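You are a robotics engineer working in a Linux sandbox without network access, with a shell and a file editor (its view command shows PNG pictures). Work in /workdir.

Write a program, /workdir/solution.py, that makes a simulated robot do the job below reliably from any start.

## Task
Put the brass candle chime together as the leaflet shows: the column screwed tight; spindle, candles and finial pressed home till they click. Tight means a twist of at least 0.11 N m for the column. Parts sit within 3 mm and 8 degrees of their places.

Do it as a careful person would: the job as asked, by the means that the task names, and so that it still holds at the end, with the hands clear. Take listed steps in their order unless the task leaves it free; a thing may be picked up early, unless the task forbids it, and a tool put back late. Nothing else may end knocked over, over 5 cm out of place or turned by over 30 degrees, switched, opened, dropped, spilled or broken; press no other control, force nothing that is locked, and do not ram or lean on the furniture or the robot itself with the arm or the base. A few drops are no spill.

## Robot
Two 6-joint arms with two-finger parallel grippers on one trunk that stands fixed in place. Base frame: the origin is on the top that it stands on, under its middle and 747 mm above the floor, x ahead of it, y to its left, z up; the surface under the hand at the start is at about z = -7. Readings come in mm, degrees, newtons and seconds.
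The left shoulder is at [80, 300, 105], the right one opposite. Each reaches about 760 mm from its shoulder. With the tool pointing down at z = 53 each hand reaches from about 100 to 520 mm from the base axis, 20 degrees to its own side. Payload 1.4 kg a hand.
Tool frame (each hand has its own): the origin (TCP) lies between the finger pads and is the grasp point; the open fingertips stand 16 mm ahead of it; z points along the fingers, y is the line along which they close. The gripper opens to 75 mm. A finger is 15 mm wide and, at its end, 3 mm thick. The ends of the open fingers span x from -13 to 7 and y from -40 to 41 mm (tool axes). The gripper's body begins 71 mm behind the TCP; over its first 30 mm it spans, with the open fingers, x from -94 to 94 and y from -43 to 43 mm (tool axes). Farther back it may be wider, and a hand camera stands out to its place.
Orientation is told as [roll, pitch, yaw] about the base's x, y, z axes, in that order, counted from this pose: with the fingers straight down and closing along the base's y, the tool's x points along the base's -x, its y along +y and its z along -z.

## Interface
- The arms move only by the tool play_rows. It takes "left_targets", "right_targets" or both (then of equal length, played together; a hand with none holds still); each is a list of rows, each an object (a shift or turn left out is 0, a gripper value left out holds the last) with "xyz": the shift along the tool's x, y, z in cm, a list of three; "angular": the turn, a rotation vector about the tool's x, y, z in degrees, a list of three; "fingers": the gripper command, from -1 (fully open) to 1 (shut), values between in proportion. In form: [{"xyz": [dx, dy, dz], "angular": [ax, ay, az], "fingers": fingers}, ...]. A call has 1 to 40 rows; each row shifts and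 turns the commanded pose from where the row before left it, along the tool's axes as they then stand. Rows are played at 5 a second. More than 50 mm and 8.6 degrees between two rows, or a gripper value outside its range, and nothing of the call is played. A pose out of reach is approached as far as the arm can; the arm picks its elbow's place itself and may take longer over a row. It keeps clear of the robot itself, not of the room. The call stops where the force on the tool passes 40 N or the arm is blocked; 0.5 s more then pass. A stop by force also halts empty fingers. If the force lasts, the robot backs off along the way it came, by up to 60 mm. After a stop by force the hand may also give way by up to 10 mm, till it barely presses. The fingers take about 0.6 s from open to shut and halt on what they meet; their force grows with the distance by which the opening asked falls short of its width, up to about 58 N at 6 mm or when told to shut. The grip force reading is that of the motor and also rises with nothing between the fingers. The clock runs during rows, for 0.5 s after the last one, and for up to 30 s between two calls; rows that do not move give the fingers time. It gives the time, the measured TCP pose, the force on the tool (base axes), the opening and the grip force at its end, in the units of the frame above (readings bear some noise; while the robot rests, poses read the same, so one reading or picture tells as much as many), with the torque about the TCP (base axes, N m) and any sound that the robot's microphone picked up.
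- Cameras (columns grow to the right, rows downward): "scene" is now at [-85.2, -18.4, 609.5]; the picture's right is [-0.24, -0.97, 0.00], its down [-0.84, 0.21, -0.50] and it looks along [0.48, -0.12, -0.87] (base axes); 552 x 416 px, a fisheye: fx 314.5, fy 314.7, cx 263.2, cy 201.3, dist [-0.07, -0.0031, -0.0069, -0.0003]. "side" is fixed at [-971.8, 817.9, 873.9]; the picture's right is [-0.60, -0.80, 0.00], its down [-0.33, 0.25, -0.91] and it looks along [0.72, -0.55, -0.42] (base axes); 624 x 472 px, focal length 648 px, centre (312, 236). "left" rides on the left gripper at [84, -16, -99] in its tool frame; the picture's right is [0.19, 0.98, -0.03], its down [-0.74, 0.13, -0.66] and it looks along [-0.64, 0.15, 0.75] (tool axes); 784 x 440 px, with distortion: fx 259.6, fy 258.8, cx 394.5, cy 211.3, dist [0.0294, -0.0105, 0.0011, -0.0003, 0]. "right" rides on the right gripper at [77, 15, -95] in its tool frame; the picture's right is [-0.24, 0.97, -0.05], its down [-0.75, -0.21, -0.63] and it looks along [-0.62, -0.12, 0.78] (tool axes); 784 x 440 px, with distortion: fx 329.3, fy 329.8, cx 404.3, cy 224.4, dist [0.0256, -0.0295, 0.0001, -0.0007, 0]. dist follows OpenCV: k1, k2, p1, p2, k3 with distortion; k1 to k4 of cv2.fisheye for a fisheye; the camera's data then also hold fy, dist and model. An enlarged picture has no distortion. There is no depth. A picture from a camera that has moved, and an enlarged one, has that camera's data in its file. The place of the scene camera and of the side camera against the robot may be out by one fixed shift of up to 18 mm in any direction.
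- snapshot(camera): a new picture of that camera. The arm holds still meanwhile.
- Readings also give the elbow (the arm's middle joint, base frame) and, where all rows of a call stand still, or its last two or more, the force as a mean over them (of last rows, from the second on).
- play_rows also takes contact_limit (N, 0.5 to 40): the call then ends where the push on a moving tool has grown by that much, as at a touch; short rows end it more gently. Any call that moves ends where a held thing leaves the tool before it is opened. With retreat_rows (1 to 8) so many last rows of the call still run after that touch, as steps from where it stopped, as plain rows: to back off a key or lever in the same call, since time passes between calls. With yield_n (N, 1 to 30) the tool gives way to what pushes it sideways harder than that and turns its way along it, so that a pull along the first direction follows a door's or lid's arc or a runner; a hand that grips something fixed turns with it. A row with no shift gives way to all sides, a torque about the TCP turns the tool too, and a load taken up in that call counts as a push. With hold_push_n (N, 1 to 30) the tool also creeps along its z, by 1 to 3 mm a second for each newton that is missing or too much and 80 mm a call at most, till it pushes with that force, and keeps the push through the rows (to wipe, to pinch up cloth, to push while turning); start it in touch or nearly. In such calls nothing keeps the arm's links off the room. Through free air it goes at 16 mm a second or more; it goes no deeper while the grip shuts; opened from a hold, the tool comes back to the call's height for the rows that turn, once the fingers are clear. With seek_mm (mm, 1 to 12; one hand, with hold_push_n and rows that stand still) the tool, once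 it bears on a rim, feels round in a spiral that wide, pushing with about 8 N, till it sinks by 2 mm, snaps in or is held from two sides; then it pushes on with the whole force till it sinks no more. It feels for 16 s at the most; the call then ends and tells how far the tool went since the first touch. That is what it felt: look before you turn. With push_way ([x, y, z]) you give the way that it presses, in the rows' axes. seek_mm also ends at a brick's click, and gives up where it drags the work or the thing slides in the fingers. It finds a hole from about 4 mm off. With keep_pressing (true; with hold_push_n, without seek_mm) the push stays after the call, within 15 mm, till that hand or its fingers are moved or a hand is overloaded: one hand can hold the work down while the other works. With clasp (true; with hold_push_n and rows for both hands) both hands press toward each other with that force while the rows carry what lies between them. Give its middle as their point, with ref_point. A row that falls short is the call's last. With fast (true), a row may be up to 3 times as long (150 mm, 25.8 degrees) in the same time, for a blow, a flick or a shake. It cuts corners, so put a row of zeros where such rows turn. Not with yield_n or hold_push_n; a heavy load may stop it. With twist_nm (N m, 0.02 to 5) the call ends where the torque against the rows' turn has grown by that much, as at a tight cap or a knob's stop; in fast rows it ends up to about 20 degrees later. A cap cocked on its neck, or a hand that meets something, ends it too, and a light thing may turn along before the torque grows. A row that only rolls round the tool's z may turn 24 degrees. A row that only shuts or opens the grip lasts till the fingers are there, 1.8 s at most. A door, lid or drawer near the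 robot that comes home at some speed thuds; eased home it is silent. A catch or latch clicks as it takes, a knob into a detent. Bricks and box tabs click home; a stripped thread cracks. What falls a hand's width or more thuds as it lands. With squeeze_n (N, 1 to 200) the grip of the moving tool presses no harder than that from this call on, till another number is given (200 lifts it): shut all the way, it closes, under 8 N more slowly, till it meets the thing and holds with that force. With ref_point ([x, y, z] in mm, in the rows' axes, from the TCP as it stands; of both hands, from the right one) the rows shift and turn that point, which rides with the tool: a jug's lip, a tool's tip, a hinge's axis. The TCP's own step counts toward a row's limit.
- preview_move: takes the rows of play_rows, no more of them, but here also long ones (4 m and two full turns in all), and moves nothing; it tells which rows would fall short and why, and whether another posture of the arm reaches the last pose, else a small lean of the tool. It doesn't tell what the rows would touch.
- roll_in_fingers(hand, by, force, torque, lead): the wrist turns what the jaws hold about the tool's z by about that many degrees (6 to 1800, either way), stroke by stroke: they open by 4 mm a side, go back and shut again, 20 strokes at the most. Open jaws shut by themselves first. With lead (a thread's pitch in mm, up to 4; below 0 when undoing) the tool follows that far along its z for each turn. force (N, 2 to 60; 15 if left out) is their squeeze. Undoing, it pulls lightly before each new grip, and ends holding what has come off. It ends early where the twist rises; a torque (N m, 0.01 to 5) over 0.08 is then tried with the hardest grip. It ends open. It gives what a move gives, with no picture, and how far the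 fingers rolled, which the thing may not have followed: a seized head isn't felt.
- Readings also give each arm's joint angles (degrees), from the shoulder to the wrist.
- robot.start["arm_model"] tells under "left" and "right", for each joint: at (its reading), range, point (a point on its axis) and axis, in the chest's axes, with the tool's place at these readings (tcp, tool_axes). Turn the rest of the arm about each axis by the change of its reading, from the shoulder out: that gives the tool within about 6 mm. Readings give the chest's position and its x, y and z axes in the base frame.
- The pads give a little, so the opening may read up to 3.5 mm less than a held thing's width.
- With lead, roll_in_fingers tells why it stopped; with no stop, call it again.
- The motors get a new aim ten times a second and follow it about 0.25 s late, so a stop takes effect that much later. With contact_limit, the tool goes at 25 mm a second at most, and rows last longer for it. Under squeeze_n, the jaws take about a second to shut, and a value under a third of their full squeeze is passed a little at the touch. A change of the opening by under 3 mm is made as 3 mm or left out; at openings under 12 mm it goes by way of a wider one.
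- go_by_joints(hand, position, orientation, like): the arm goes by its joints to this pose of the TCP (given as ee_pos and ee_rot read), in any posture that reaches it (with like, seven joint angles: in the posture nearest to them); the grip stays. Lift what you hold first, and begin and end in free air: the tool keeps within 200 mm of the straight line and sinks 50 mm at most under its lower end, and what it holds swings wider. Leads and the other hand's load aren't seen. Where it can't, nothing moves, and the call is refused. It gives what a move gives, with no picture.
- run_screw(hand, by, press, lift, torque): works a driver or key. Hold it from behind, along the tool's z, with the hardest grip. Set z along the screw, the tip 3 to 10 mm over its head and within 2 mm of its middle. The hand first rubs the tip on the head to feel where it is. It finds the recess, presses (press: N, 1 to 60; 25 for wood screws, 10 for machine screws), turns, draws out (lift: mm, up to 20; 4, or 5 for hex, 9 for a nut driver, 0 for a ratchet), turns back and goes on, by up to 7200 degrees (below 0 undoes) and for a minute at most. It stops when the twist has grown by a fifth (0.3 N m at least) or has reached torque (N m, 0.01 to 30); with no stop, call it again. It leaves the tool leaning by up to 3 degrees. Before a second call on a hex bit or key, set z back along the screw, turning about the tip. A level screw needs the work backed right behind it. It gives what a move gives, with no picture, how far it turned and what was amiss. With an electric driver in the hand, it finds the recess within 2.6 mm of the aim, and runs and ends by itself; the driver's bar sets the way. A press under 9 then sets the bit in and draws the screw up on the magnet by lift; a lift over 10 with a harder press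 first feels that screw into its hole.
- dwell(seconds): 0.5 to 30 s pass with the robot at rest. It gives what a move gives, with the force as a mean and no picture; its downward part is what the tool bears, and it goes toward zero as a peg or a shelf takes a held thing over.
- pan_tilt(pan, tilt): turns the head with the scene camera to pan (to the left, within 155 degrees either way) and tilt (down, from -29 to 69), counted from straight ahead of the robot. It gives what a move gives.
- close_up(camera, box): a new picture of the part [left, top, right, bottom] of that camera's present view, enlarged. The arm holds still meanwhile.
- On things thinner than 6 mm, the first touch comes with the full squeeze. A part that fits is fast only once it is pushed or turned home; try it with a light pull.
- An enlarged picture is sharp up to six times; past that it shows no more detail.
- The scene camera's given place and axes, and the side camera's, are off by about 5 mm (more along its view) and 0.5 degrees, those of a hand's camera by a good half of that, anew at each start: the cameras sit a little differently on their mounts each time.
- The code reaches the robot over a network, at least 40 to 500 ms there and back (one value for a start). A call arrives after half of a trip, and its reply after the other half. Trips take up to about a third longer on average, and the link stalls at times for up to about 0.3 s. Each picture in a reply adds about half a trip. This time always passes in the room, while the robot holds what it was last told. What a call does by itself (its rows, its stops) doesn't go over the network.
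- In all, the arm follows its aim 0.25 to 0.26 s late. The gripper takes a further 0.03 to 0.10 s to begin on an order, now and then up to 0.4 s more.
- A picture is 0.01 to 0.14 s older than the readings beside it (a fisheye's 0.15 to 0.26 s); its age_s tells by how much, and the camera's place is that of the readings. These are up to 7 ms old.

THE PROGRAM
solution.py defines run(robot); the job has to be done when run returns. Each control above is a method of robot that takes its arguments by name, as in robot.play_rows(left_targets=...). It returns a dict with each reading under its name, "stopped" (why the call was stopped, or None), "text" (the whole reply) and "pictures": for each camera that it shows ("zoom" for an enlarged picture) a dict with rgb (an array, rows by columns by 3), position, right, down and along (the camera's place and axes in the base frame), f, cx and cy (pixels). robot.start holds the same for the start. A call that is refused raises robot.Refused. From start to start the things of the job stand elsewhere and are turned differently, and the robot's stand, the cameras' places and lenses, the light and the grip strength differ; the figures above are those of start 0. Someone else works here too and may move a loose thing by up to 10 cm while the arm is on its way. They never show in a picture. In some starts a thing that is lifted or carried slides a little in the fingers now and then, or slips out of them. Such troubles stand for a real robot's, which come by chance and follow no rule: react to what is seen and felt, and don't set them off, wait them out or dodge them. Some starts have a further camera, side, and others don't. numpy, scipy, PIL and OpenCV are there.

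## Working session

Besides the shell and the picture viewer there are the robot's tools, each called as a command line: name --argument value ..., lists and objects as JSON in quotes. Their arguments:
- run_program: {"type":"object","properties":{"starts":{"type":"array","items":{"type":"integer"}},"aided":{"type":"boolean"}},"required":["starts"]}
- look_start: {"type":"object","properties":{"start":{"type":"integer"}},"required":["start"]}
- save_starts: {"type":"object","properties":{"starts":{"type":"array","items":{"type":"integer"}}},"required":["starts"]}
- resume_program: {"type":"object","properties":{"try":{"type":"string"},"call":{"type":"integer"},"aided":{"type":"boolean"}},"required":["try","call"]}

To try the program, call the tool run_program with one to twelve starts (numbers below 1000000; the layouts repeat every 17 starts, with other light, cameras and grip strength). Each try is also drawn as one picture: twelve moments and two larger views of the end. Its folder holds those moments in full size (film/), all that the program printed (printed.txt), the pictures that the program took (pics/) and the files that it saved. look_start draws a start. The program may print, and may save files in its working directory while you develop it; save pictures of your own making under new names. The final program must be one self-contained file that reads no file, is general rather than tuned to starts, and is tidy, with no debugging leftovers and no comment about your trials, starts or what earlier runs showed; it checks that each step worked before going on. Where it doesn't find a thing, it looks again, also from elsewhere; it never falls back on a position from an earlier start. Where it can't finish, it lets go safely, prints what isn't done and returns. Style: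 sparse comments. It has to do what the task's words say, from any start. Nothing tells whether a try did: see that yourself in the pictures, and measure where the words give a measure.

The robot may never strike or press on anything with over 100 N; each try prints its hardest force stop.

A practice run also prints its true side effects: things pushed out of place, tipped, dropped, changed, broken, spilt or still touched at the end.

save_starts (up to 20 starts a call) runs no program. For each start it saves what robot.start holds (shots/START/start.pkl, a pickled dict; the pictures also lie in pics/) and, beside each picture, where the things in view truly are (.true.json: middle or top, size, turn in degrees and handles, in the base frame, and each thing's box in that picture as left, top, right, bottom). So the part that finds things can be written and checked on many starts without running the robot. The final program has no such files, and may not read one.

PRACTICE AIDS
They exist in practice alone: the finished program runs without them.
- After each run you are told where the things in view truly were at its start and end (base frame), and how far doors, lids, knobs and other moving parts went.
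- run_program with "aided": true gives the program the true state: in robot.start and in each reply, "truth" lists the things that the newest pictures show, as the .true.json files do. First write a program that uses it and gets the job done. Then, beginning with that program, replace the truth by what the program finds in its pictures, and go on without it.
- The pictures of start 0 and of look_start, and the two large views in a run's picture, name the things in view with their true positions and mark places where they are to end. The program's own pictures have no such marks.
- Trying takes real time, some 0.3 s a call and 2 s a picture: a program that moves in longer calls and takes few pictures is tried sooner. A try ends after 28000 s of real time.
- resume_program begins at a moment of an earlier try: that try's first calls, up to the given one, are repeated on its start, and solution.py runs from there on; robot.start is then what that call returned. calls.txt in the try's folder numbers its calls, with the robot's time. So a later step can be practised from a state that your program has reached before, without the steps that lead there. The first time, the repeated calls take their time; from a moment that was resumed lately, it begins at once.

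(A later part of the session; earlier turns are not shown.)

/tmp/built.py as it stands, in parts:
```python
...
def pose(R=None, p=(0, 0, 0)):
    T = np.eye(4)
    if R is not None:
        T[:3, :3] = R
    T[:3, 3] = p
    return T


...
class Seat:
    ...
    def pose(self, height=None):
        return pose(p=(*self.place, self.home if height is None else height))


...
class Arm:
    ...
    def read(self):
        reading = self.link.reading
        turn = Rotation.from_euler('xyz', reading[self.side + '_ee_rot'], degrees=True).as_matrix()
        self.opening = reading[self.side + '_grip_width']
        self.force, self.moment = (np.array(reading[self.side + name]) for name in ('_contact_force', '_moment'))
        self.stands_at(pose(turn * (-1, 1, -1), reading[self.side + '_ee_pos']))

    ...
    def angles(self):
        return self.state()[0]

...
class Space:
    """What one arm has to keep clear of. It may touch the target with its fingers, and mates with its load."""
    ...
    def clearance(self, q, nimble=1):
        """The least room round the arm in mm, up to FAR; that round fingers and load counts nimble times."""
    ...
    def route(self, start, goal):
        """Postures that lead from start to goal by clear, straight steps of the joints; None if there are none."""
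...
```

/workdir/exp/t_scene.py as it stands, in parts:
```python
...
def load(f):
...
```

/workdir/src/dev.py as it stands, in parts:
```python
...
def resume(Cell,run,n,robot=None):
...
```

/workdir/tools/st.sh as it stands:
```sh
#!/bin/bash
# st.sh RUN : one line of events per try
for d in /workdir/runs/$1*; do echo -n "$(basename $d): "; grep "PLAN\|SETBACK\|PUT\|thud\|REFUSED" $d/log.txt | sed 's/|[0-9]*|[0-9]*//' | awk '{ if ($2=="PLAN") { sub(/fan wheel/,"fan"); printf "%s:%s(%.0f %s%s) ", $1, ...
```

run_program --starts '[58,59,60,61,62,63,64,65]' --aided true

```text
start 58: the program ran to its end; ended at 1764 s after 854 calls; force stops 0; side effects: none; picture: runs/047_start58/film.png
truly, at the start (base frame, mm): chime base middle [226.0, -95.0, 48.0], turned 70.0 degrees; boat carousel middle [178.0, -472.0, 46.0], turned 70.0 degrees; fan wheel middle [312.0, -436.0, 18.0], turned -25.0 degrees; bell middle [119.0, 82.0, 13.0], turned -171.0 degrees; bell middle [364.0, -185.0, 13.0], turned -152.0 degrees; column middle [356.0, -278.0, 16.0], turned 4.0 degrees; spindle middle [318.0, -302.0, 63.0], turned -90.0 degrees; finial middle [83.0, -452.0, 7.0], turned -167.0 degrees; chime candle middle [227.0, 134.0, 48.0], turned 153.0 degrees; chime candle middle [285.0, 162.0, 48.0], turned 168.0 degrees; chime candle middle [201.0, 61.0, 48.0], turned 63.0 degrees; chime candle middle [282.0, 71.0, 48.0], turned -16.0 degrees; leaflet middle [521.0, -144.0, 130.0], turned -93.0 degrees; brass parts board middle [242.0, -381.0, 10.0], turned -90.0 degrees; candle board middle [275.0, 100.0, 10.0], turned -95.0 degrees; yellow napkin middle [294.0, 532.0, 13.0], its own corners [[182.0, 586.0, 2.0], [211.0, 496.0, -2.0], [342.0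, 431.0, 1.0], [330.0, 586.0, 2.0]], 33% lying open
truly, at the end (base frame, mm): chime base middle [225.0, -94.0, 48.0], turned 69.0 degrees; boat carousel middle [178.0, -472.0, 46.0], turned 70.0 degrees; fan wheel middle [312.0, -436.0, 18.0], turned -25.0 degrees; bell middle [206.0, -144.0, 84.0], turned -23.0 degrees; bell middle [244.0, -43.0, 84.0], turned -163.0 degrees; column middle [225.0, -94.0, 52.0], turned 11.0 degrees; spindle middle [225.0, -94.0, 134.0], turned -147.0 degrees; finial middle [83.0, -452.0, 7.0], turned -167.0 degrees; chime candle middle [200.0, -37.0, 52.0], turned -48.0 degrees; chime candle middle [285.0, 162.0, 48.0], turned 168.0 degrees; chime candle middle [201.0, 61.0, 48.0], turned 63.0 degrees; chime candle middle [282.0, 71.0, 48.0], turned -16.0 degrees; orange t-shirt middle [92.0, -771.0, 33.0], its own corners (two of the hem, then the upper outer ends) [[46.0, -773.0, 1.0], [86.0, -782.0, -1.0], [132.0, -846.0, -1.0], [79.0, -667.0, -1.0]], the middle of its top edge [146.0, -760.0, 4.0], 20% lying open; yellow napkin middle [294.0, 532.0, 13.0], its own corners [[182.0, 586.0, 2.0], [211.0, 496.0, -2.0], [342.0, 431.0, 1.0], [330.0, 586.0, 2.0]], 33% lying open; brass parts board middle [242.0, -381.0, 10.0], turned -90.0 degrees
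Setback: dropped
Setback: dropped
Setback: the candle is not home yet
Setback: the candle is not home yet
Setback: the candle is not home yet
Setback: the left arm fell short
Setback: the candle is not home yet
Setback: the left arm stopped in row 8 (left hand): the arm was blocked; the commanded pose is now the measured one
Setback: the candle is not home yet
Setback: the candle is not home yet
Setback: the candle is not home yet
Setback: the candle is not home yet
Setback: the candle is not home yet
Setback: the left arm fell short
Setback: the candle is not home yet
Setback: the candle is not home yet
Setback: the left arm fell short
Not fitted: candle, candle, candle, candle, carousel, fan wheel, finial

start 59: the program ran to its end; ended at 1881 s after 922 calls; force stops 0; side effects: none; picture: runs/047_start59/film.png
truly, at the start (base frame, mm): chime base middle [312.0, -86.0, 47.0], turned -9.0 degrees; boat carousel middle [250.0, -390.0, 45.0], turned 146.0 degrees; fan wheel middle [406.0, -424.0, 17.0], turned 121.0 degrees; bell middle [461.0, 162.0, 20.0], turned -170.0 degrees; bell middle [405.0, 50.0, 20.0], turned -104.0 degrees; column middle [302.0, -238.0, 13.0], turned -139.0 degrees; spindle middle [399.0, -289.0, 62.0], turned -85.0 degrees; finial middle [255.0, -285.0, 15.0], turned -120.0 degrees; chime candle middle [317.0, 184.0, 48.0], turned -156.0 degrees; chime candle middle [352.0, 189.0, 48.0], turned -49.0 degrees; chime candle middle [273.0, 102.0, 48.0], turned -13.0 degrees; chime candle middle [342.0, 86.0, 48.0], turned -76.0 degrees; brass parts board middle [333.0, -374.0, 9.0], turned -84.0 degrees; candle board middle [352.0, 130.0, 9.0], turned -103.0 degrees; leaflet middle [601.0, -135.0, 130.0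], turned -91.0 degrees; yellow napkin middle [347.0, 528.0, 13.0], its own corners [[232.0, 576.0, 1.0], [266.0, 488.0, -2.0], [401.0, 431.0, 0.0], [380.0, 585.0, 1.0]], 33% lying open
truly, at the end (base frame, mm): chime base middle [311.0, -86.0, 47.0], turned -9.0 degrees; boat carousel middle [311.0, -86.0, 112.0], turned 99.0 degrees; fan wheel middle [311.0, -86.0, 164.0], turned -120.0 degrees; bell middle [365.0, -94.0, 83.0], turned 168.0 degrees; bell middle [258.0, -77.0, 83.0], turned -62.0 degrees; column middle [311.0, -86.0, 52.0], turned -109.0 degrees; spindle middle [311.0, -86.0, 133.0], turned -64.0 degrees; finial middle [311.0, -86.0, 197.0], turned -107.0 degrees; chime candle middle [261.0, -123.0, 52.0], turned 138.0 degrees; chime candle middle [348.0, -136.0, 52.0], turned 24.0 degrees; chime candle middle [361.0, -49.0, 52.0], turned -147.0 degrees; chime candle middle [274.0, -35.0, 52.0], turned 113.0 degrees; orange t-shirt middle [225.0, -784.0, 32.0], its own corners (two of the hem, then the upper outer ends) [[179.0, -789.0, 0.0], [220.0, -796.0, -2.0], [270.0, -856.0, -2.0], [206.0, -682.0, -2.0]], the middle of its top edge [278.0, -770.0, 4.0], 20% lying open; yellow napkin middle [347.0, 528.0, 13.0], its own corners [[232.0, 576.0, 1.0], [266.0, 488.0, -2.0], [401.0, 431.0, 0.0], [380.0, 585.0, 1.0]], 33% lying open; brass parts board middle [333.0, -374.0, 9.0], turned -84.0 degrees
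Setback: dropped
Setback: the candle is not where it was
Setback: dropped
Setback: the fan wheel is not home yet
Setback: dropped
The chime is put together.

start 60: the program crashed; ended at 2457 s after 1151 calls; force stops 0; side effects: none; picture: runs/047_start60/film.png
truly, at the start (base frame, mm): chime base middle [410.0, -234.0, 42.0], turned -94.0 degrees; boat carousel middle [125.0, -440.0, 32.0], turned -139.0 degrees; fan wheel middle [431.0, -496.0, 12.0], turned -109.0 degrees; bell middle [386.0, -78.0, 7.0], turned 46.0 degrees; bell middle [292.0, 196.0, 7.0], turned 82.0 degrees; column middle [214.0, -379.0, 7.0], turned 95.0 degrees; spindle middle [443.0, -381.0, 57.0], turned -79.0 degrees; finial middle [391.0, -368.0, 9.0], turned 172.0 degrees; chime candle middle [249.0, 44.0, 42.0], turned -25.0 degrees; chime candle middle [320.0, 45.0, 42.0], turned -129.0 degrees; chime candle middle [295.0, -56.0, 42.0], turned 65.0 degrees; chime candle middle [346.0, -17.0, 42.0], turned -133.0 degrees; brass parts board middle [384.0, -474.0, 4.0], turned -79.0 degrees; yellow napkin middle [243.0, 422.0, 7.0], its own corners [[121.0, 447.0, -4.0], [171.0, 367.0, -8.0], [315.0, 336.0, -5.0], [265.0, 484.0, -4.0]], 33% lying open; leaflet middle [610.0, -184.0, 124.0], turned -80.0 degrees; candle board middle [330.0, 25.0, 4.0], turned -70.0 degrees
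truly, at the end (base frame, mm): chime base middle [411.0, -234.0, 42.0], turned -95.0 degrees; boat carousel middle [411.0, -234.0, 107.0], turned -148.0 degrees; fan wheel middle [411.0, -234.0, 159.0], turned -102.0 degrees; bell middle [407.0, -288.0, 78.0], turned 130.0 degrees; bell middle [416.0, -180.0, 78.0], turned 39.0 degrees; column middle [411.0, -234.0, 46.0], turned 177.0 degrees; spindle middle [411.0, -234.0, 128.0], turned -154.0 degrees; finial middle [505.0, -234.0, 1.0], turned -173.0 degrees; chime candle middle [451.0, -281.0, 46.0], turned 172.0 degrees; chime candle middle [363.0, -274.0, 46.0], turned 76.0 degrees; chime candle middle [458.0, -194.0, 46.0], turned 9.0 degrees; chime candle middle [371.0, -186.0, 46.0], turned -123.0 degrees; yellow napkin middle [243.0, 422.0, 7.0], its own corners [[121.0, 447.0, -4.0], [171.0, 367.0, -8.0], [315.0, 336.0, -5.0], [265.0, 484.0, -4.0]], 33% lying open; brass parts board middle [384.0, -474.0, 4.0], turned -79.0 degrees; orange t-shirt middle [366.0, -890.0, 27.0], its own corners (two of the hem, then the upper outer ends) [[322.0, -904.0, -5.0], [364.0, -903.0, -7.0], [424.0, -953.0, -7.0], [329.0, -793.0, -7.0]], the middle of its top edge [416.0, -867.0, -2.0], 20% lying open
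Setback: the fingers missed the column
Setback: dropped
Setback: the fingers did not get round the spindle
Setback: dropped
Setback: the bell is not where it was
Setback: dropped
Setback: dropped
Setback: the finial cannot be got at
Setback: the finial cannot be got at
Traceback (most recent call last):
  File "/workdir/src/m_main.py", line 137, in attempt
    step(cell)
    ~~~~^^^^^^
  File "/workdir/src/m_main.py", line 100, in advance
    raise Setback(f'the {body.kind.name} cannot be got at')
f_arm.Setback: the finial cannot be got at

During handling of the above exception, another exception occurred:

Traceback (most recent call last):
  File "solution.py", line 6, in run
    m_main.run(dev.Tap(robot))
    ~~~~~~~~~~^^^^^^^^^^^^^^^^
  File "/workdir/src/m_main.py", line 168, in run
    work(cell)
    ~~~~^^^^^^
  File "/workdir/src/m_main.py", line 155, in work
    tries, fine = tries + 1, attempt(cell, advance) if fine else attempt(cell, recover, advance)
                                                                 ~~~~~~~^^^^^^^^^^^^^^^^^^^^^^^^
  File "/workdir/src/m_main.py", line 140, in attempt
    dev.setback(setback)  # DEV
    ~~~~~~~~~~~^^^^^^^^^
  File "/workdir/src/dev.py", line 105, in setback
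    if S['lost']>S.get('most',99): raise SystemError('dev: given up')
                                   ^^^^^^^^^^^^^^^^^^^^^^^^^^^^^^^^^^
SystemError: dev: given up

start 61: the program ran to its end; ended at 1591 s after 841 calls; force stops 0; side effects: none; picture: runs/047_start61/film.png
truly, at the start (base frame, mm): chime base middle [257.0, -62.0, 42.0], turned -82.0 degrees; boat carousel middle [152.0, -398.0, 37.0], turned -48.0 degrees; fan wheel middle [332.0, -346.0, 12.0], turned -23.0 degrees; bell middle [196.0, 136.0, 15.0], turned -90.0 degrees; bell middle [182.0, 67.0, 11.0], turned 126.0 degrees; column middle [331.0, -517.0, 4.0], turned -157.0 degrees; spindle middle [358.0, -234.0, 57.0], turned -91.0 degrees; finial middle [217.0, -197.0, 9.0], turned 135.0 degrees; chime candle middle [220.0, 211.0, 42.0], turned 119.0 degrees; chime candle middle [325.0, 198.0, 42.0], turned 11.0 degrees; chime candle middle [232.0, 95.0, 42.0], turned -173.0 degrees; chime candle middle [303.0, 111.0, 42.0], turned 24.0 degrees; brass parts board middle [281.0, -312.0, 4.0], turned -91.0 degrees; candle board middle [305.0, 156.0, 4.0], turned -92.0 degrees; leaflet middle [542.0, -125.0, 124.0], turned -92.0 degrees; yellow napkin middle [301.0, 582.0, 7.0], its own corners [[188.0, 634.0, -4.0], [219.0, 545.0, -8.0], [352.0, 483.0, -6.0], [336.0, 638.0, -4.0]], 33% lying open
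truly, at the end (base frame, mm): chime base middle [257.0, -61.0, 42.0], turned -82.0 degrees; boat carousel middle [258.0, -61.0, 107.0], turned -100.0 degrees; fan wheel middle [257.0, -61.0, 159.0], turned 114.0 degrees; bell middle [266.0, -115.0, 78.0], turned 25.0 degrees; bell middle [250.0, -7.0, 78.0], turned -123.0 degrees; column middle [257.0, -61.0, 46.0], turned -155.0 degrees; spindle middle [257.0, -61.0, 128.0], turned 8.0 degrees; finial middle [257.0, -61.0, 191.0], turned -160.0 degrees; chime candle middle [208.0, -24.0, 46.0], turned -54.0 degrees; chime candle middle [295.0, -11.0, 46.0], turned 14.0 degrees; chime candle middle [307.0, -98.0, 46.0], turned 64.0 degrees; chime candle middle [220.0, -111.0, 46.0], turned 157.0 degrees; orange t-shirt middle [132.0, -725.0, 27.0], its own corners (two of the hem, then the upper outer ends) [[86.0, -728.0, -5.0], [126.0, -737.0, -7.0], [174.0, -799.0, -7.0], [116.0, -622.0, -7.0]], the middle of its top edge [186.0, -713.0, -2.0], 20% lying open; yellow napkin middle [301.0, 582.0, 7.0], its own corners [[188.0, 634.0, -4.0], [219.0, 545.0, -8.0], [352.0, 483.0, -6.0], [336.0, 638.0, -4.0]], 33% lying open; brass parts board middle [281.0, -312.0, 4.0], turned -91.0 degrees
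Setback: the base is not where it was
Setback: no clear way for the left arm
Setback: no clear way for the left arm
Setback: no clear way for the left arm
Setback: no clear way for the left arm
Setback: no clear way for the left arm
Setback: no clear way for the left arm
Setback: no clear way for the left arm
Setback: no clear way for the left arm
Setback: dropped
Setback: dropped
Setback: dropped
The chime is put together.

start 62: the program ran to its end; ended at 1719 s after 896 calls; force stops 0; side effects: none; picture: runs/047_start62/film.png
truly, at the start (base frame, mm): chime base middle [346.0, 13.0, 42.0], turned 179.0 degrees; boat carousel middle [189.0, -253.0, 40.0], turned 114.0 degrees; fan wheel middle [317.0, -285.0, 12.0], turned -12.0 degrees; bell middle [402.0, 436.0, 7.0], turned 92.0 degrees; bell middle [191.0, 7.0, 7.0], turned 145.0 degrees; column middle [114.0, -94.0, 5.0], turned -36.0 degrees; spindle middle [361.0, -173.0, 57.0], turned -103.0 degrees; finial middle [241.0, -61.0, 2.0], turned 163.0 degrees; chime candle middle [314.0, 320.0, 43.0], turned -58.0 degrees; chime candle middle [392.0, 288.0, 43.0], turned 102.0 degrees; chime candle middle [326.0, 220.0, 43.0], turned -125.0 degrees; chime candle middle [394.0, 228.0, 43.0], turned -17.0 degrees; candle board middle [402.0, 253.0, 4.0], turned -99.0 degrees; brass parts board middle [270.0, -235.0, 4.0], turned -103.0 degrees; leaflet middle [556.0, -85.0, 125.0], turned -105.0 degrees; yellow napkin middle [493.0, 649.0, 8.0], its own corners [[393.0, 723.0, -3.0], [405.0, 630.0, -7.0], [522.0, 541.0, -5.0], [539.0, 697.0, -3.0]], 33% lying open
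truly, at the end (base frame, mm): chime base middle [346.0, 13.0, 42.0], turned 179.0 degrees; boat carousel middle [346.0, 13.0, 108.0], turned 128.0 degrees; fan wheel middle [346.0, 13.0, 160.0], turned -80.0 degrees; bell middle [293.0, 14.0, 78.0], turned -25.0 degrees; column middle [346.0, 13.0, 47.0], turned -37.0 degrees; spindle middle [346.0, 13.0, 129.0], turned -68.0 degrees; finial middle [346.0, 13.0, 192.0], turned 158.0 degrees; chime candle middle [391.0, 56.0, 47.0], turned -127.0 degrees; chime candle middle [303.0, 58.0, 47.0], turned 118.0 degrees; chime candle middle [302.0, -30.0, 47.0], turned 128.0 degrees; chime candle middle [389.0, -32.0, 47.0], turned -64.0 degrees; orange t-shirt middle [57.0, -594.0, 28.0], its own corners (two of the hem, then the upper outer ends) [[11.0, -588.0, -5.0], [49.0, -605.0, -6.0], [83.0, -675.0, -7.0], [63.0, -490.0, -7.0]], the middle of its top edge [112.0, -594.0, -1.0], 20% lying open; yellow napkin middle [493.0, 649.0, 8.0], its own corners [[393.0, 723.0, -3.0], [405.0, 630.0, -7.0], [522.0, 541.0, -5.0], [539.0, 697.0, -3.0]], 33% lying open
Setback: dropped
Setback: dropped
Setback: dropped
The chime is put together.

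start 63: the program crashed; ended at 1854 s after 974 calls; force stops 0; side effects: none; picture: runs/047_start63/film.png
truly, at the start (base frame, mm): chime base middle [397.0, -108.0, 44.0], turned -95.0 degrees; boat carousel middle [125.0, -452.0, 20.0], turned -79.0 degrees; fan wheel middle [393.0, -435.0, 14.0], turned -136.0 degrees; bell middle [385.0, 307.0, 9.0], turned -25.0 degrees; bell middle [470.0, 37.0, 9.0], turned -35.0 degrees; column middle [213.0, -170.0, 6.0], turned 22.0 degrees; spindle middle [421.0, -292.0, 59.0], turned -93.0 degrees; finial middle [175.0, -267.0, 3.0], turned -94.0 degrees; chime candle middle [282.0, 211.0, 44.0], turned 43.0 degrees; chime candle middle [342.0, 211.0, 44.0], turned 19.0 degrees; chime candle middle [244.0, 142.0, 44.0], turned -115.0 degrees; chime candle middle [298.0, 105.0, 44.0], turned -31.0 degrees; brass parts board middle [342.0, -368.0, 6.0], turned -93.0 degrees; candle board middle [334.0, 146.0, 6.0], turned -108.0 degrees; yellow napkin middle [344.0, 546.0, 9.0], its own corners [[229.0, 593.0, -2.0], [264.0, 505.0, -6.0], [400.0, 449.0, -3.0], [377.0, 603.0, -2.0]], 33% lying open; leaflet middle [616.0, -100.0, 126.0], turned -92.0 degrees
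truly, at the end (base frame, mm): chime base middle [397.0, -108.0, 44.0], turned -95.0 degrees; boat carousel middle [398.0, -108.0, 109.0], turned 93.0 degrees; fan wheel middle [397.0, -108.0, 161.0], turned -81.0 degrees; bell middle [393.0, -161.0, 80.0], turned 61.0 degrees; bell middle [402.0, -54.0, 80.0], turned -98.0 degrees; column middle [397.0, -108.0, 48.0], turned 135.0 degrees; spindle middle [397.0, -108.0, 130.0], turned 170.0 degrees; finial middle [493.0, -114.0, 3.0], turned -8.0 degrees; chime candle middle [437.0, -155.0, 48.0], turned 107.0 degrees; chime candle middle [357.0, -60.0, 48.0], turned 138.0 degrees; chime candle middle [350.0, -148.0, 48.0], turned 126.0 degrees; chime candle middle [445.0, -68.0, 48.0], turned -42.0 degrees; orange t-shirt middle [235.0, -767.0, 29.0], its own corners (two of the hem, then the upper outer ends) [[189.0, -773.0, -3.0], [230.0, -779.0, -5.0], [280.0, -839.0, -5.0], [214.0, -665.0, -5.0]], the middle of its top edge [288.0, -753.0, 0.0], 20% lying open; yellow napkin middle [344.0, 546.0, 9.0], its own corners [[229.0, 593.0, -2.0], [264.0, 505.0, -6.0], [400.0, 449.0, -3.0], [377.0, 603.0, -2.0]], 33% lying open; brass parts board middle [342.0, -368.0, 6.0], turned -93.0 degrees
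Setback: dropped
Setback: the fingers did not get round the carousel
Setback: dropped
Setback: dropped
Setback: the finial cannot be got at
Setback: the finial cannot be got at
Traceback (most recent call last):
  File "/workdir/src/m_main.py", line 137, in attempt
    step(cell)
    ~~~~^^^^^^
  File "/workdir/src/m_main.py", line 100, in advance
    raise Setback(f'the {body.kind.name} cannot be got at')
f_arm.Setback: the finial cannot be got at

During handling of the above exception, another exception occurred:

Traceback (most recent call last):
  File "solution.py", line 6, in run
    m_main.run(dev.Tap(robot))
    ~~~~~~~~~~^^^^^^^^^^^^^^^^
  File "/workdir/src/m_main.py", line 168, in run
    work(cell)
    ~~~~^^^^^^
  File "/workdir/src/m_main.py", line 155, in work
    tries, fine = tries + 1, attempt(cell, advance) if fine else attempt(cell, recover, advance)
                                                                 ~~~~~~~^^^^^^^^^^^^^^^^^^^^^^^^
  File "/workdir/src/m_main.py", line 140, in attempt
    dev.setback(setback)  # DEV
    ~~~~~~~~~~~^^^^^^^^^
  File "/workdir/src/dev.py", line 105, in setback
    if S['lost']>S.get('most',99): raise SystemError('dev: given up')
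                                   ^^^^^^^^^^^^^^^^^^^^^^^^^^^^^^^^^^
SystemError: dev: given up

start 64: the program ran to its end; ended at 2039 s after 1141 calls; force stops 0; side effects: none; picture: runs/047_start64/film.png
truly, at the start (base frame, mm): chime base middle [365.0, -6.0, 46.0], turned -30.0 degrees; boat carousel middle [238.0, -296.0, 44.0], turned 51.0 degrees; fan wheel middle [359.0, -323.0, 16.0], turned -30.0 degrees; bell middle [191.0, 245.0, 11.0], turned 80.0 degrees; bell middle [463.0, 133.0, 19.0], turned -131.0 degrees; column middle [143.0, -151.0, 8.0], turned 6.0 degrees; spindle middle [413.0, -196.0, 61.0], turned -92.0 degrees; finial middle [326.0, -420.0, 6.0], turned -103.0 degrees; chime candle middle [339.0, 277.0, 46.0], turned -128.0 degrees; chime candle middle [417.0, 256.0, 46.0], turned 29.0 degrees; chime candle middle [322.0, 168.0, 46.0], turned -174.0 degrees; chime candle middle [388.0, 147.0, 46.0], turned 23.0 degrees; brass parts board middle [335.0, -273.0, 8.0], turned -92.0 degrees; candle board middle [402.0, 190.0, 8.0], turned -108.0 degrees; yellow napkin middle [459.0, 615.0, 11.0], its own corners [[353.0, 680.0, 0.0], [373.0, 588.0, -4.0], [497.0, 510.0, -1.0], [500.0, 666.0, 0.0]], 33% lying open; leaflet middle [617.0, -22.0, 128.0], turned -97.0 degrees
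truly, at the end (base frame, mm): chime base middle [366.0, -8.0, 46.0], turned -29.0 degrees; boat carousel middle [366.0, -8.0, 111.0], turned 25.0 degrees; fan wheel middle [366.0, -8.0, 163.0], turned 30.0 degrees; bell middle [413.0, -34.0, 82.0], turned -86.0 degrees; bell middle [319.0, 18.0, 82.0], turned -142.0 degrees; column middle [366.0, -8.0, 50.0], turned -150.0 degrees; spindle middle [366.0, -8.0, 132.0], turned -149.0 degrees; finial middle [366.0, -8.0, 195.0], turned -174.0 degrees; chime candle middle [349.0, 52.0, 50.0], turned -120.0 degrees; chime candle middle [306.0, -25.0, 50.0], turned -167.0 degrees; chime candle middle [383.0, -68.0, 50.0], turned -124.0 degrees; chime candle middle [426.0, 9.0, 50.0], turned 33.0 degrees; orange t-shirt middle [129.0, -661.0, 31.0], its own corners (two of the hem, then the upper outer ends) [[83.0, -659.0, -1.0], [122.0, -672.0, -3.0], [162.0, -740.0, -3.0], [126.0, -557.0, -3.0]], the middle of its top edge [184.0, -656.0, 3.0], 20% lying open; yellow napkin middle [459.0, 615.0, 11.0], its own corners [[353.0, 680.0, 0.0], [373.0, 588.0, -4.0], [497.0, 510.0, -1.0], [500.0, 666.0, 0.0]], 33% lying open
Setback: the right arm stopped in row 40 (right hand): the held thing left the tool; the commanded pose is now the measured one
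Setback: dropped
Setback: dropped
Setback: the left arm stopped in row 2 (left hand): the held thing left the tool; the commanded pose is now the measured one
Setback: dropped
Setback: the right arm stopped in row 5 (right hand): the held thing left the tool; the commanded pose is now the measured one
Setback: dropped
The chime is put together.

start 65: the program ran to its end; ended at 1598 s after 858 calls; force stops 0; side effects: none; picture: runs/047_start65/film.png
truly, at the start (base frame, mm): chime base middle [317.0, -4.0, 43.0], turned -95.0 degrees; boat carousel middle [156.0, -96.0, 33.0], turned -51.0 degrees; fan wheel middle [442.0, -259.0, 13.0], turned -2.0 degrees; bell middle [370.0, 339.0, 16.0], turned -166.0 degrees; bell middle [170.0, 232.0, 8.0], turned 101.0 degrees; column middle [390.0, -385.0, 9.0], turned -28.0 degrees; spindle middle [448.0, -144.0, 58.0], turned -81.0 degrees; finial middle [505.0, -98.0, 3.0], turned -5.0 degrees; chime candle middle [237.0, 287.0, 44.0], turned 65.0 degrees; chime candle middle [294.0, 315.0, 44.0], turned 149.0 degrees; chime candle middle [253.0, 199.0, 44.0], turned 166.0 degrees; chime candle middle [332.0, 187.0, 44.0], turned 120.0 degrees; brass parts board middle [387.0, -235.0, 5.0], turned -81.0 degrees; candle board middle [314.0, 256.0, 5.0], turned -79.0 degrees; leaflet middle [609.0, 58.0, 126.0], turned -83.0 degrees; orange t-shirt middle [337.0, -654.0, 29.0], its own corners (two of the hem, then the upper outer ends) [[293.0, -667.0, -4.0], [334.0, -667.0, -5.0], [393.0, -718.0, -6.0], [301.0, -556.0, -6.0]], the middle of its top edge [387.0, -632.0, 0.0], 20% lying open
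truly, at the end (base frame, mm): chime base middle [318.0, -4.0, 43.0], turned -96.0 degrees; boat carousel middle [318.0, -4.0, 109.0], turned -89.0 degrees; fan wheel middle [318.0, -5.0, 161.0], turned 72.0 degrees; bell middle [313.0, -58.0, 79.0], turned -44.0 degrees; bell middle [324.0, 49.0, 79.0], turned -83.0 degrees; column middle [318.0, -4.0, 48.0], turned 164.0 degrees; spindle middle [318.0, -4.0, 130.0], turned -54.0 degrees; finial middle [318.0, -4.0, 193.0], turned -24.0 degrees; chime candle middle [270.0, -44.0, 48.0], turned -121.0 degrees; chime candle middle [278.0, 44.0, 48.0], turned 117.0 degrees; chime candle middle [357.0, -53.0, 48.0], turned -116.0 degrees; chime candle middle [366.0, 35.0, 48.0], turned 108.0 degrees; yellow napkin middle [242.0, 660.0, 9.0], its own corners [[121.0, 689.0, -2.0], [169.0, 607.0, -6.0], [312.0, 573.0, -4.0], [265.0, 722.0, -2.0]], 33% lying open; orange t-shirt middle [337.0, -654.0, 29.0], its own corners (two of the hem, then the upper outer ends) [[293.0, -667.0, -4.0], [334.0, -667.0, -5.0], [393.0, -718.0, -6.0], [301.0, -556.0, -6.0]], the middle of its top edge [387.0, -632.0, 0.0], 20% lying open
Setback: dropped
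Setback: dropped
Setback: there is too little room round the finial
Setback: dropped
The chime is put together.
```

```bash
cd /workdir && bash tools/st.sh 047_start58; bash tools/st.sh 047_start61; cat tools/at.sh; grep -n "THUD" runs/047_start58/log.txt
```

```text
047_start58: 65:col(10 r-36) [89  dropped] 108:col(4 r-46) 280:spi(5 r-24) 328:bel(1 r12) 372:bel(1 r-12) 423:can(2 l0) [448  dropped] [491  candle is not home yet] [517  candle is not home yet] [542  candle is not home yet] [573  left arm fell short] [601  candle is not home yet] [625  left arm stopped in row 8 (left hand): arm was blocked;] [651  candle is not home yet] [677  candle is not home yet] [702  candle is not home yet] [734  candle is not home yet] [759  candle is not home yet] [782  left arm fell short] [807  candle is not home yet] [830  candle is not home yet] [852  left arm fell short] 854|2118|126
047_start61: 67:fin(-1 l100) 83:PUT-finial 102:col(9 r72) [148  base is not where it was] 288:spi(5 r-12) 338:bel(1 r-12) 386:bel(1 r0) 429:can(2 l0) 474:can(2 r12) [516  no clear way for left arm] [516  no clear way for left arm] [516  no clear way for left arm] [516  no clear way for left arm] [516  no clear way for left arm] [516  no clear way for left arm] [516  no clear way for left arm] [516  no clear way for left arm] 523:can(2 l12) 573:can(2 l-12) 618:car(4 r-36) [644  dropped] 688:fan(1 r24) [717  dropped] 733:fan(2 r24) 778:fin(8 l-54) [802  dropped] 841|1838|220
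#!/bin/bash
# at.sh runpattern from to [width] : log between calls
f=$(ls -d /workdir/runs/*$1 | tail -1)/log.txt
awk -F'|' -v a=$2 -v b=$3 '$1+0>=a && $1+0<=b' $f | sed 's/  */ /g; s/\[ /[/g; s/ \]/]/g; s/|[0-9]*|[0-9]*//' | cut -c1-${4:-150}
96:89|258|44 THUD dropped column [226.74 -97.82  89.9 ]
358:448|973|79 THUD dropped candle [200.43 -36.57  99.31]
```

```bash
cd /workdir && bash tools/at.sh 047_start58 448 545 170
```

```text
448 THUD dropped candle [200.43 -36.57 99.31]
448 SETBACK dropped
457 CHECKPOINT scene
457 sight #322 s/base:0.80(167,0.64) [-0.2 0.4 0.5] [0.7 0.7 0.7] 0.00
457 sight #323 s/leaf:1.00(45,0.25) [0.3 0.4 -0.8] [0.7 0.7 0.7] 0.00
457 sight #324 s/parto:0.98(52,0.18) [0.3 0.2 -0.5] [0.7 0.7 0.7] 0.00
457 sight #325 s/candb:1.00(80,0.40) [-0.3 -0.1 0.1] [0.7 0.7 0.7] 0.00
457 sight #326 l/base:0.81(185,0.71) [0.4 0.2 -0.7] [2.8 2.7 2.9] 0.00
457 sight #327 l/leaf:1.00(30,0.21) [-0.1 0. 0.1] [0.8 0.9 1.1] 0.00
457 sight #328 l/parto:0.77(227,0.87) [-0.4 0.3 -0.2] [0.8 0.7 0.8] 0.00
457 sight #329 l/candb:1.00(52,0.26) [-0. -0.2 -0.5] [0.7 0.7 0.8] 0.00
457 sight #330 l/cand:0.85(130,0.81) [-0.3 -0.3 -0.4] [0.7 0.7 0.8] 0.00
457 sight #331 r/base:0.85(174,0.67) [1. -0.5 0.4] [2.8 1.7 1.6] 0.00
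457 sight #332 r/leaf:1.00(47,0.33) [0.5 0.6 -0.] [0.7 0.9 1.1] 0.00
457 sight #333 r/candb:0.82(168,0.84) [-0.2 0. 0.1] [0.8 0.7 0.8] 0.00
457 fallen scores [0.52 0.32 0.18 0.03 0.12 0.13 0.05 0.10]
460 fallen #335 s/cand:0.92(131,0.81)
460 fallen #336 l/cand:0.95(135,0.80)
460 fallen #337 r/cand:0.91(99,0.60) 0.87 off [0.4 0.2 3.] tilt 0/0
460 fallen #338 s/cand:0.86(114,0.77)
460 fallen #339 l/cand:0.86(112,0.71)
460 fallen #340 r/cand:0.75(76,0.49) 0.67 off [0.4 0.3 -7.7] tilt 180/0
467 CHECKPOINT next
470 sight #350 r/cand:0.90(143,0.85) [-1.5 -2.1 1.9] [1.9 2.2 2.2] 0.00
471 sight #351 r/base:0.75(156,0.35) [0.7 0.6 -0.1] [0.8 0.8 1.2] 0.00
471 sight #352 r/candb:0.93(135,0.68) [0.2 0.2 -1.1] [0.8 0.7 0.8] 0.00
471 sight #353 r/cand:0.70(23,0.14) [-0.4 -1.6 -1.1] [0.7 0.7 0.7] 0.06
472 settle [0.86 0.86 -2.27] [0.02 -0.48 0.05 0.22 0.09 0.03]
473 sight #354 r/cand:0.90(137,0.81) [0.4 -1. 0.5] [1.2 1.3 1.1] 0.00
476 sight #355 r/cand:0.93(137,0.83) [0.3 0.8 -0.5] [1. 1.1 1.] 0.00
476 grasp miss [0.2 -0.12 0.75]
477 >> play_rows None [heard: snap]
477 closed 10.50 12 [1.3 0.8 4.9]
479 pushed 8 [-0.43 -0.2 12.41] [-0.6 -0.9 10.2] true r61 h12 y-47 t0
480 pushed 12 [-0.39 0.33 11.9] [-0.9 0.6 13.9] true r62 h12 y-47 t0
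481 pushed 16 [-0.37 1.23 11.69] [0.2 0.3 16.2] true r62 h12 y-47 t0
482 pushed 20 [-0.34 1.13 11.4] [0. 0. 22.] true r62 h12 y-47 t0
483 pushed 24 [-0.2 1.57 10.89] [0.3 -0.6 23.9] true r62 h12 y-47 t0
484 pushed 28 [-2.56 2.13 7.88] [0.7 -0.5 30.6] true r62 h12 y-47 t0
485 pushed 32 [-3.42 2.28 6.22] [1.6 1.1 31.7] true r62 h12 y-47 t0
486 seated [-0.61 0.42 12.99] true r62 h12 y-47 t0
488 opened [-0.19 -0. -0.] [-0.2 -0.7 0.3]
491 sight #356 r/base:0.89(160,0.23) [-0.3 -0. -0.7] [1.4 1.7 1.1] 0.00
491 sight #357 s/base:0.79(142,0.33) [-0.1 -0.2 -0.] [0.7 0.7 0.7] 0.00
491 sight #358 r/cand:0.92(138,0.83)
491 sight #359 s/cand:0.94(83,0.51) [-0.2 0.1 -0.8] [0.8 0.8 1.7] 0.00
491 measured 2 [0.05 -0.04 12.21] true r61 h12 y-47 t0
491 SETBACK the candle is not home yet
491 CHECKPOINT next
494 sight #360 r/cand:0.93(141,0.84) [-0.2 0.5 0.6] [1.7 2.2 1.7] 0.00
495 sight #361 r/base:0.86(126,0.41) [-1.2 0.8 -1.3] [0.8 0.7 0.9] 0.00
495 sight #362 r/candb:1.00(96,0.48) [0.1 -0.1 -0.] [0.7 0.7 0.8] 0.00
495 sight #363 r/cand:0.90(133,0.80) [-0.3 0.3 -0.5] [0.7 0.7 0.8] 0.00
495 sight #364 r/cand:0.94(128,0.77) [-0.2 0.1 0.] [0.7 0.7 0.7] 0.00
496 settle [-1.69 2.18 -1.54] [-0.41 -0.62 0.33 -0.08 -0.07 -0.01]
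497 settle [0.83 0.22 0.15] [-0.33 -0.67 0.4 -0.04 -0.05 -0.13]
498 sight #365 r/cand:0.93(137,0.82) [1.4 -0.6 0.8] [1.3 1.3 1.1] 0.00
502 sight #366 r/cand:0.92(133,0.80) [1.1 -0.8 1.6] [1.1 1.2 1.] 0.00
502 grasp miss [0.48 -0.79 -0.88]
503 closed 10.50 12 [-0.6 -1.7 0.5]
505 pushed 8 [-0.14 1.6 11.36] [0.2 -1.4 6.1] true r61 h12 y-47 t0
506 pushed 12 [-0.61 1.96 11.08] [0. -1. 11.2] true r61 h12 y-47 t0
507 pushed 16 [-0.73 2.22 10.67] [0. -0.3 16.8] true r61 h12 y-47 t0
508 pushed 20 [-1.15 2.85 10.3] [0.1 -0.3 17.5] true r61 h12 y-47 t0
509 pushed 24 [-4.7 2.98 5.93] [0.6 -1.7 21.5] true r61 h12 y-47 t0
510 pushed 28 [-4.96 3.07 5.24] [-0.8 -0.6 24.6] true r61 h12 y-47 t0
511 pushed 32 [-6. 3.95 4.76] [-1. -1.2 29.4] true r61 h12 y-47 t0
512 seated [0.37 -0.34 12.11] true r61 h12 y-47 t0
514 opened [-0.5 0.16 -0.67] [0.4 0.2 0.5]
517 sight #367 r/base:0.92(132,0.16) [-0.8 -0.2 -0.5] [1.4 1.7 1.2] 0.00
517 sight #368 s/base:0.78(49,0.11) [0.6 -0.8 -0.9] [0.7 0.7 0.7] 0.00
517 sight #369 r/cand:0.92(139,0.83) [0.4 -0. 1.] [0.8 0.8 1.7] 0.00
517 measured 1 [0.02 -0.33 12.91] true r61 h12 y-47 t0
517 SETBACK the candle is not home yet
517 CHECKPOINT next
520 sight #370 r/cand:0.90(137,0.83) [0.4 -1.1 -0.3] [1.8 2.1 1.7] 0.00
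521 sight #371 r/base:0.83(175,0.36) [0.4 1. -0.2] [0.8 0.8 0.9] 0.00
521 sight #372 r/candb:0.90(124,0.62) [0.4 0.3 -0.4] [0.7 0.7 0.8] 0.00
522 settle [-0.37 1.96 -0.57] [-0.38 -0.65 0.57 -0.23 0.3 -0.26]
523 settle [-0.36 -0.63 -1.28] [-0.3 -0.57 0.28 -0.05 0.14 -0.16]
524 sight #375 r/cand:0.94(133,0.81) [-0.2 -0.4 -0.1] [1.5 1.7 1.4] 0.00
527 sight #376 r/cand:0.90(135,0.82) [-0.3 -0.3 0.] [1.2 1.2 1.] 0.00
527 grasp miss [-0.59 0.56 -0.69]
528 closed 10.80 12 [-0.7 -1.1 0.]
530 pushed 8 [-0.5 0.35 11.35] [0.8 1. 6.9] true r61 h12 y-47 t0
531 pushed 12 [-0.88 0.72 10.87] [0.8 -0.8 11.7] true r61 h12 y-47 t0
532 pushed 16 [-1.6 1.32 10.8] [1.1 -1.4 17.8] true r61 h12 y-47 t0
533 pushed 20 [-1.72 1.58 10.3] [1.1 -0.3 21.1] true r61 h12 y-47 t0
534 pushed 24 [-4.79 2.08 6.34] [-0.2 -0.1 25.5] true r61 h12 y-47 t0
535 pushed 28 [-5.25 2.6 5.15] [1.4 0.2 27.2] true r61 h12 y-47 t0
536 pushed 32 [-5.76 2.13 4.8] [-0.1 0.6 30.5] true r61 h12 y-47 t0
537 seated [-0.65 -0.58 12.] true r61 h12 y-47 t0
539 opened [0.3 0.79 -0.21] [-0.1 -0.6 0.]
542 sight #377 r/base:0.89(170,0.25) [1.5 0.6 -0.5] [1.4 1.7 1.2] 0.00
542 sight #378 s/base:0.80(107,0.25) [0.4 -0. -1.] [0.7 0.7 0.7] 0.00
542 sight #379 r/cand:0.91(135,0.81)
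542 sight #380 s/cand:0.96(83,0.51) [0. 0. -0.] [0.8 0.8 1.7] 0.00
542 measured 2 [-0. -0.01 11.99] true r61 h12 y-47 t0
542 SETBACK the candle is not home yet
542 CHECKPOINT next
```

```bash
cd /workdir && bash tools/at.sh 047_start61 500 524 170; for f in runs/04[4-7]*/log.txt; do grep -A1 "heard: snap" $f | grep -o "pushed [0-9]*\|closed\|lowered\|seated"; done | sort | uniq -c; ls runs/047_start61/ck5*
```

```text
500 settle [-0.33 -0.99 0.22] [-0.07 -0.5 0.98 -0.33 -0.08 -0.16]
501 settle [-0.33 0.46 0.06] [-0.15 -0.46 0.94 -0.29 -0.02 -0.24]
504 sight #346 r/base:0.88(175,0.28) [0. 0.6 0.1] [1.4 1.2 1.] 0.00
504 sight #347 l/base:0.86(206,0.42) [0.1 0.1 -0.1] [1. 0.9 0.9] 0.00
504 sight #348 r/cand:0.83(120,0.73)
504 sight #349 s/cand:0.93(96,0.57)
504 sight #350 l/cand:0.89(65,0.45) [0. -0. -0.1] [0.8 0.8 0.8] 0.00
504 measured 3 [0.11 0.1 33.46] true r62 h33 y64 t0
505 lowered 0 [0.32 -0.65 20.53] [0.5 -0.3 -0.1] true r62 h21 y64 t0
507 pushed 8 [-1.02 -0.37 11.89] [-1.3 0.1 8.6] true r62 h13 y64 t0
508 pushed 12 [-0.09 0.58 11.43] [0.7 0.2 11.6] true r62 h13 y64 t0
509 >> play_rows None [heard: snap]
509 pushed 16 [-0.45 0.37 10.04] [-0.3 -0.4 13.5] true r62 h12 y64 t0
510 seated [-0.4 -0.23 12.] true r62 h12 y64 t0
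512 opened [0.69 0.99 1.04] [-1. 0. -0.7]
516 sight #351 r/base:0.95(159,0.23) [-0.9 -0.3 0.1] [1.8 1.6 1.3] 0.00
516 sight #352 l/base:0.83(188,0.35) [0.2 -0.1 0.] [1. 0.9 0.9] 0.00
516 sight #353 r/cand:0.87(137,0.82)
516 sight #354 s/cand:0.96(96,0.58)
516 sight #355 l/cand:0.88(64,0.45) [-0.1 0.1 0.3] [0.8 0.8 1.7] 0.00
516 measured 3 [0.16 0.09 12.16] true r62 h12 y64 t0
516 SETBACK no clear way for the left arm
516 SETBACK no clear way for the left arm
516 SETBACK no clear way for the left arm
516 SETBACK no clear way for the left arm
516 SETBACK no clear way for the left arm
516 SETBACK no clear way for the left arm
516 SETBACK no clear way for the left arm
516 SETBACK no clear way for the left arm
523 CHECKPOINT next
523 PLAN candle 1.56 left 12 12 16 0.00 off [-0.2 -0.3 2.9] tilt 0/0 [0. 0. 35.] 0
      1 closed
      5 pushed 12
    109 pushed 16
      1 pushed 20
      1 pushed 24
runs/047_start61/ck523.pkl
runs/047_start61/ck573.pkl
```

```bash
cd /workdir && cat tools/rd.py exp/t_stuck.py; cat > exp/t_park.py <<'EOF'
import sys; sys.path[:0]=['/workdir/src','/workdir/tools']
from m_main import *; import pickle,time
dev.S['out']='/tmp'
c=dev.resume(Cell,'047_start61',523)
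f=open('/workdir/runs/047_start61/replies.pkl','rb')
while True:
    n,name,k,r=pickle.load(f)
    if 'left_ee_pos' in r: last=r
    if n==516: break
c.link.reading=last
for a in c.arms: a.read(); print(a.side,a.angles(),a.pose()[:3,3],Space(c,a).clearance(a.angles()),Space(c,a,alone=True).clearance(a.angles()))
for a in c.arms:
  for alone in (False,True):
    t=time.time(); w=Space(c,a,alone=alone).route(a.angles(),a.parked); print(a.side,alone,w and len(w),time.time()-t)
EOF
python3 exp/t_park.py
```

```text
"""rd.py RUN from to side : readings"""
import sys; sys.path.insert(0,'/workdir/tools'); import rec,numpy as np
L=rec.load('/workdir/runs/'+sys.argv[1],False); s=sys.argv[4]
for n,name,k,r in L:
    if int(sys.argv[2])<=n<=int(sys.argv[3]) and s+'_ee_pos' in r: print(n,name[:4],len(k.get(s+'_targets',())),r[s+'_ee_pos'],r[s+'_ee_rot'],'F',r[s+'_contact_force'],'M',r[s+'_moment'],r[s+'_grip_width'],r.get('heard') or '')
import sys; sys.path[:0]=['/workdir/src','/workdir/tools']
from m_main import *; import time
dev.S.update(out='/tmp',echo=False)
for a in sys.argv[1:]:
    run,n=a.split('@'); c=dev.resume(Cell,run,int(n)); seats=c.open_seats()
    b=min(c.loose(seats[0].kind),key=lambda b:norm(b.middle()-c.base.middle())); B=inv(c.base.pose()); t0=time.process_time()
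    G=list(grasps(c,b,b.pose(),anyhow=True))
    print(a,b.kind.name,b.middle(),'on base',apply(B,b.middle()),B[:3,:3]@b.axis(),b.perched,dev.off(b),'lifts',[l.round() for l in lifts(Space(c,c.arms[0],b,alone=True),b,b.pose())])
    print('   grasps',[(g.arm.side[0],g.slant,g.band.height,round(g.cost)) for g in G][:12]); p=to_spot(c,b,G); print('   spot',p[0],p[1] and (p[1].slant,p[2][:3,3],p[2][:3,2]),'%.0fs'%(time.process_time()-t0))
    t0=time.process_time(); g=pinch(c,b); print('   pinch',g and (g.arm.side,g.band,g.cost,g.lift,g.deeper),'%.0fs'%(time.process_time()-t0))
left [-85.64  10.55  34.24 -11.51  39.76 -57.24] [ 172.63 -152.7    90.88] 30 30
right [ 40.    11.43   0.21  79.96 -12.04  96.66] [301.97 -86.47 127.27] 19.122642517089844 19.122642517089844
left False None 0.9101312160491943
left True 3 0.14173388481140137
right False 2 0.034142255783081055
right True 2 0.03416323661804199
```

```bash
cd /workdir && cat tools/ed.py; for k in 60 63 65; do bash tools/st.sh 047_start$k; done; bash tools/at.sh 047_start61 138 150 170; grep -n "park(" src/*.py
```

```text
def sub(f,a,b,n=1):
    f='/workdir/src/'+f if '/' not in f else f
    s=open(f).read(); assert s.count(a)>=1,('missing',f,a); assert n==0 or s.count(a)==n,('count',s.count(a),f,a); open(f,'w').write(s.replace(a,b))
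def redef(f,name,text):
    """replace def/class `name` (as the header begins, e.g. 'def fit(') by text"""
    f='/workdir/src/'+f if '/' not in f else f
    L=open(f).read().split('\n'); I=[i for i,l in enumerate(L) if l.strip().startswith(name)]; assert len(I)==1,(name,I)
    i=I[0]; ind=len(L[i])-len(L[i].lstrip()); j=i+1
    while j<len(L) and (not L[j].strip() or len(L[j])-len(L[j].lstrip())>ind): j+=1
    while not L[j-1].strip(): j-=1
    if not text.strip():
        while j<len(L) and not L[j].strip(): j+=1
        L[i:j]=[]
    else: L[i:j]=text.strip('\n').split('\n')
    open(f,'w').write('\n'.join(L))
047_start60: 64:col(13 r-90) 76:PUT-column 94:col(4 r-46) [105  fingers missed column] 116:col(7 r54) 306:spi(5 r-24) [330  dropped] 331:THUD 356:spi(34 r100) [374  fingers did not get round spindle] 382:spi(26 r-72) 399:PUT-spindle 417:spi(9 r-46) 471:bel(1 r12) [497  dropped] 516:bel(19 r82) 532:PUT-bell 551:bel(1 r-12) 602:bel(2 r36) [606  bell is not where it was] 611:bel(3 r-36) 657:can(1 r12) [683  dropped] 745:can(999 r0) 759:PUT-candle 776:can(1 r12) 823:can(2 r12) 870:can(1 r12) 918:can(11 r-46) 931:PUT-candle 948:can(2 r12) 994:car(2 r24) 1042:fan(1 r24) 1089:fin(10 r62) 1113:THUD [1113  dropped] [1132  finial cannot be got at] [1151  finial cannot be got at] 1151|2986|386
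047_start63: 61:col(12 r-72) 244:spi(5 r-24) 289:bel(2 l-24) [313  dropped] 340:bel(999 r0) 353:PUT-bell 373:bel(2 l36) 421:bel(13 r-72) 468:can(3 l-24) 530:can(3 r24) 579:can(4 r46) 631:can(4 r24) 682:car(17 r-72) [700  fingers did not get round carousel] 706:car(16 r-72) 721:PUT-carousel 738:car(3 r-36) 762:THUD [762  dropped] 781:car(23 r-82) 795:PUT-carousel 815:car(13 r90) 855:fan(2 r24) 908:fin(9 r62) 932:THUD [932  dropped] [957  finial cannot be got at] [974  finial cannot be got at] 974|2380|362
047_start65: 58:col(6 r62) 235:spi(5 r-24) 290:bel(2 l-12) 354:bel(1 l-12) 400:can(1 l12) 456:can(2 l12) 519:can(2 l0) 563:can(3 l12) 613:car(1 l36) [638  dropped] 685:fan(2 r36) [711  dropped] 756:fin(21 r-46) [760  there is too little room round finial] 766:fin(21 r-46) 792:THUD [792  dropped] 809:fin(8 r-46) 858|1897|208
139 sight #121 r/base:0.78(255,0.54) [-0.6 0.5 0.1] [1. 1.1 1.] 0.00
139 sight #122 l/base:0.82(234,0.86) [-0.1 -0.5 -0.1] [1. 0.9 1.] 0.00
139 sight #123 r/colu:0.72(241,0.93)
139 sight #124 l/colu:0.71(195,0.75) [0.1 -0. 0.] [0.9 0.7 0.8] 0.00
139 measured 2 [-1.49 -0.66 31.67] true r1 h31 y-158 t0
140 lowered 0 [0.89 -3.19 21.42] [-1.1 -0.5 -0.5] true r1 h21 y-156 t2
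142 pushed 2 [-0.06 -2.63 15.12] [-0.7 0.8 1.1] true r0 h16 y-152 t0
143 seated [0.03 -2.62 15.6] true r0 h16 y-152 t0
145 opened [0.66 -0.77 0.21] [0.1 1.3 -0.3]
148 sight #125 r/base:0.62(244,0.74) [-0.3 1.1 -0.1] [1.3 1.9 2.] 0.00
148 sight #126 l/base:0.39(223,0.82) [1.2 -0.5 -0.3] [0.9 0.9 1.] 0.00
148 sight #127 l/base:0.39(222,0.81) [1. 0. -0.] [0.9 0.9 1.] 0.00
148 SETBACK the base is not where it was
148 CHECKPOINT next
src/i_cell.py:84:    def park(self, arm):
src/i_cell.py:233:            self.park(arm)
src/i_cell.py:346:            self.park(arm)
src/i_cell.py:362:            self.park(self.other(arm))
src/i_cell.py:411:        self.park(arm)
src/k_work.py:57:    cell.park(cell.other(arm))
src/l_fit.py:78:        cell.park(cell.other(arm))
src/m_main.py:125:        cell.park(arm)
```

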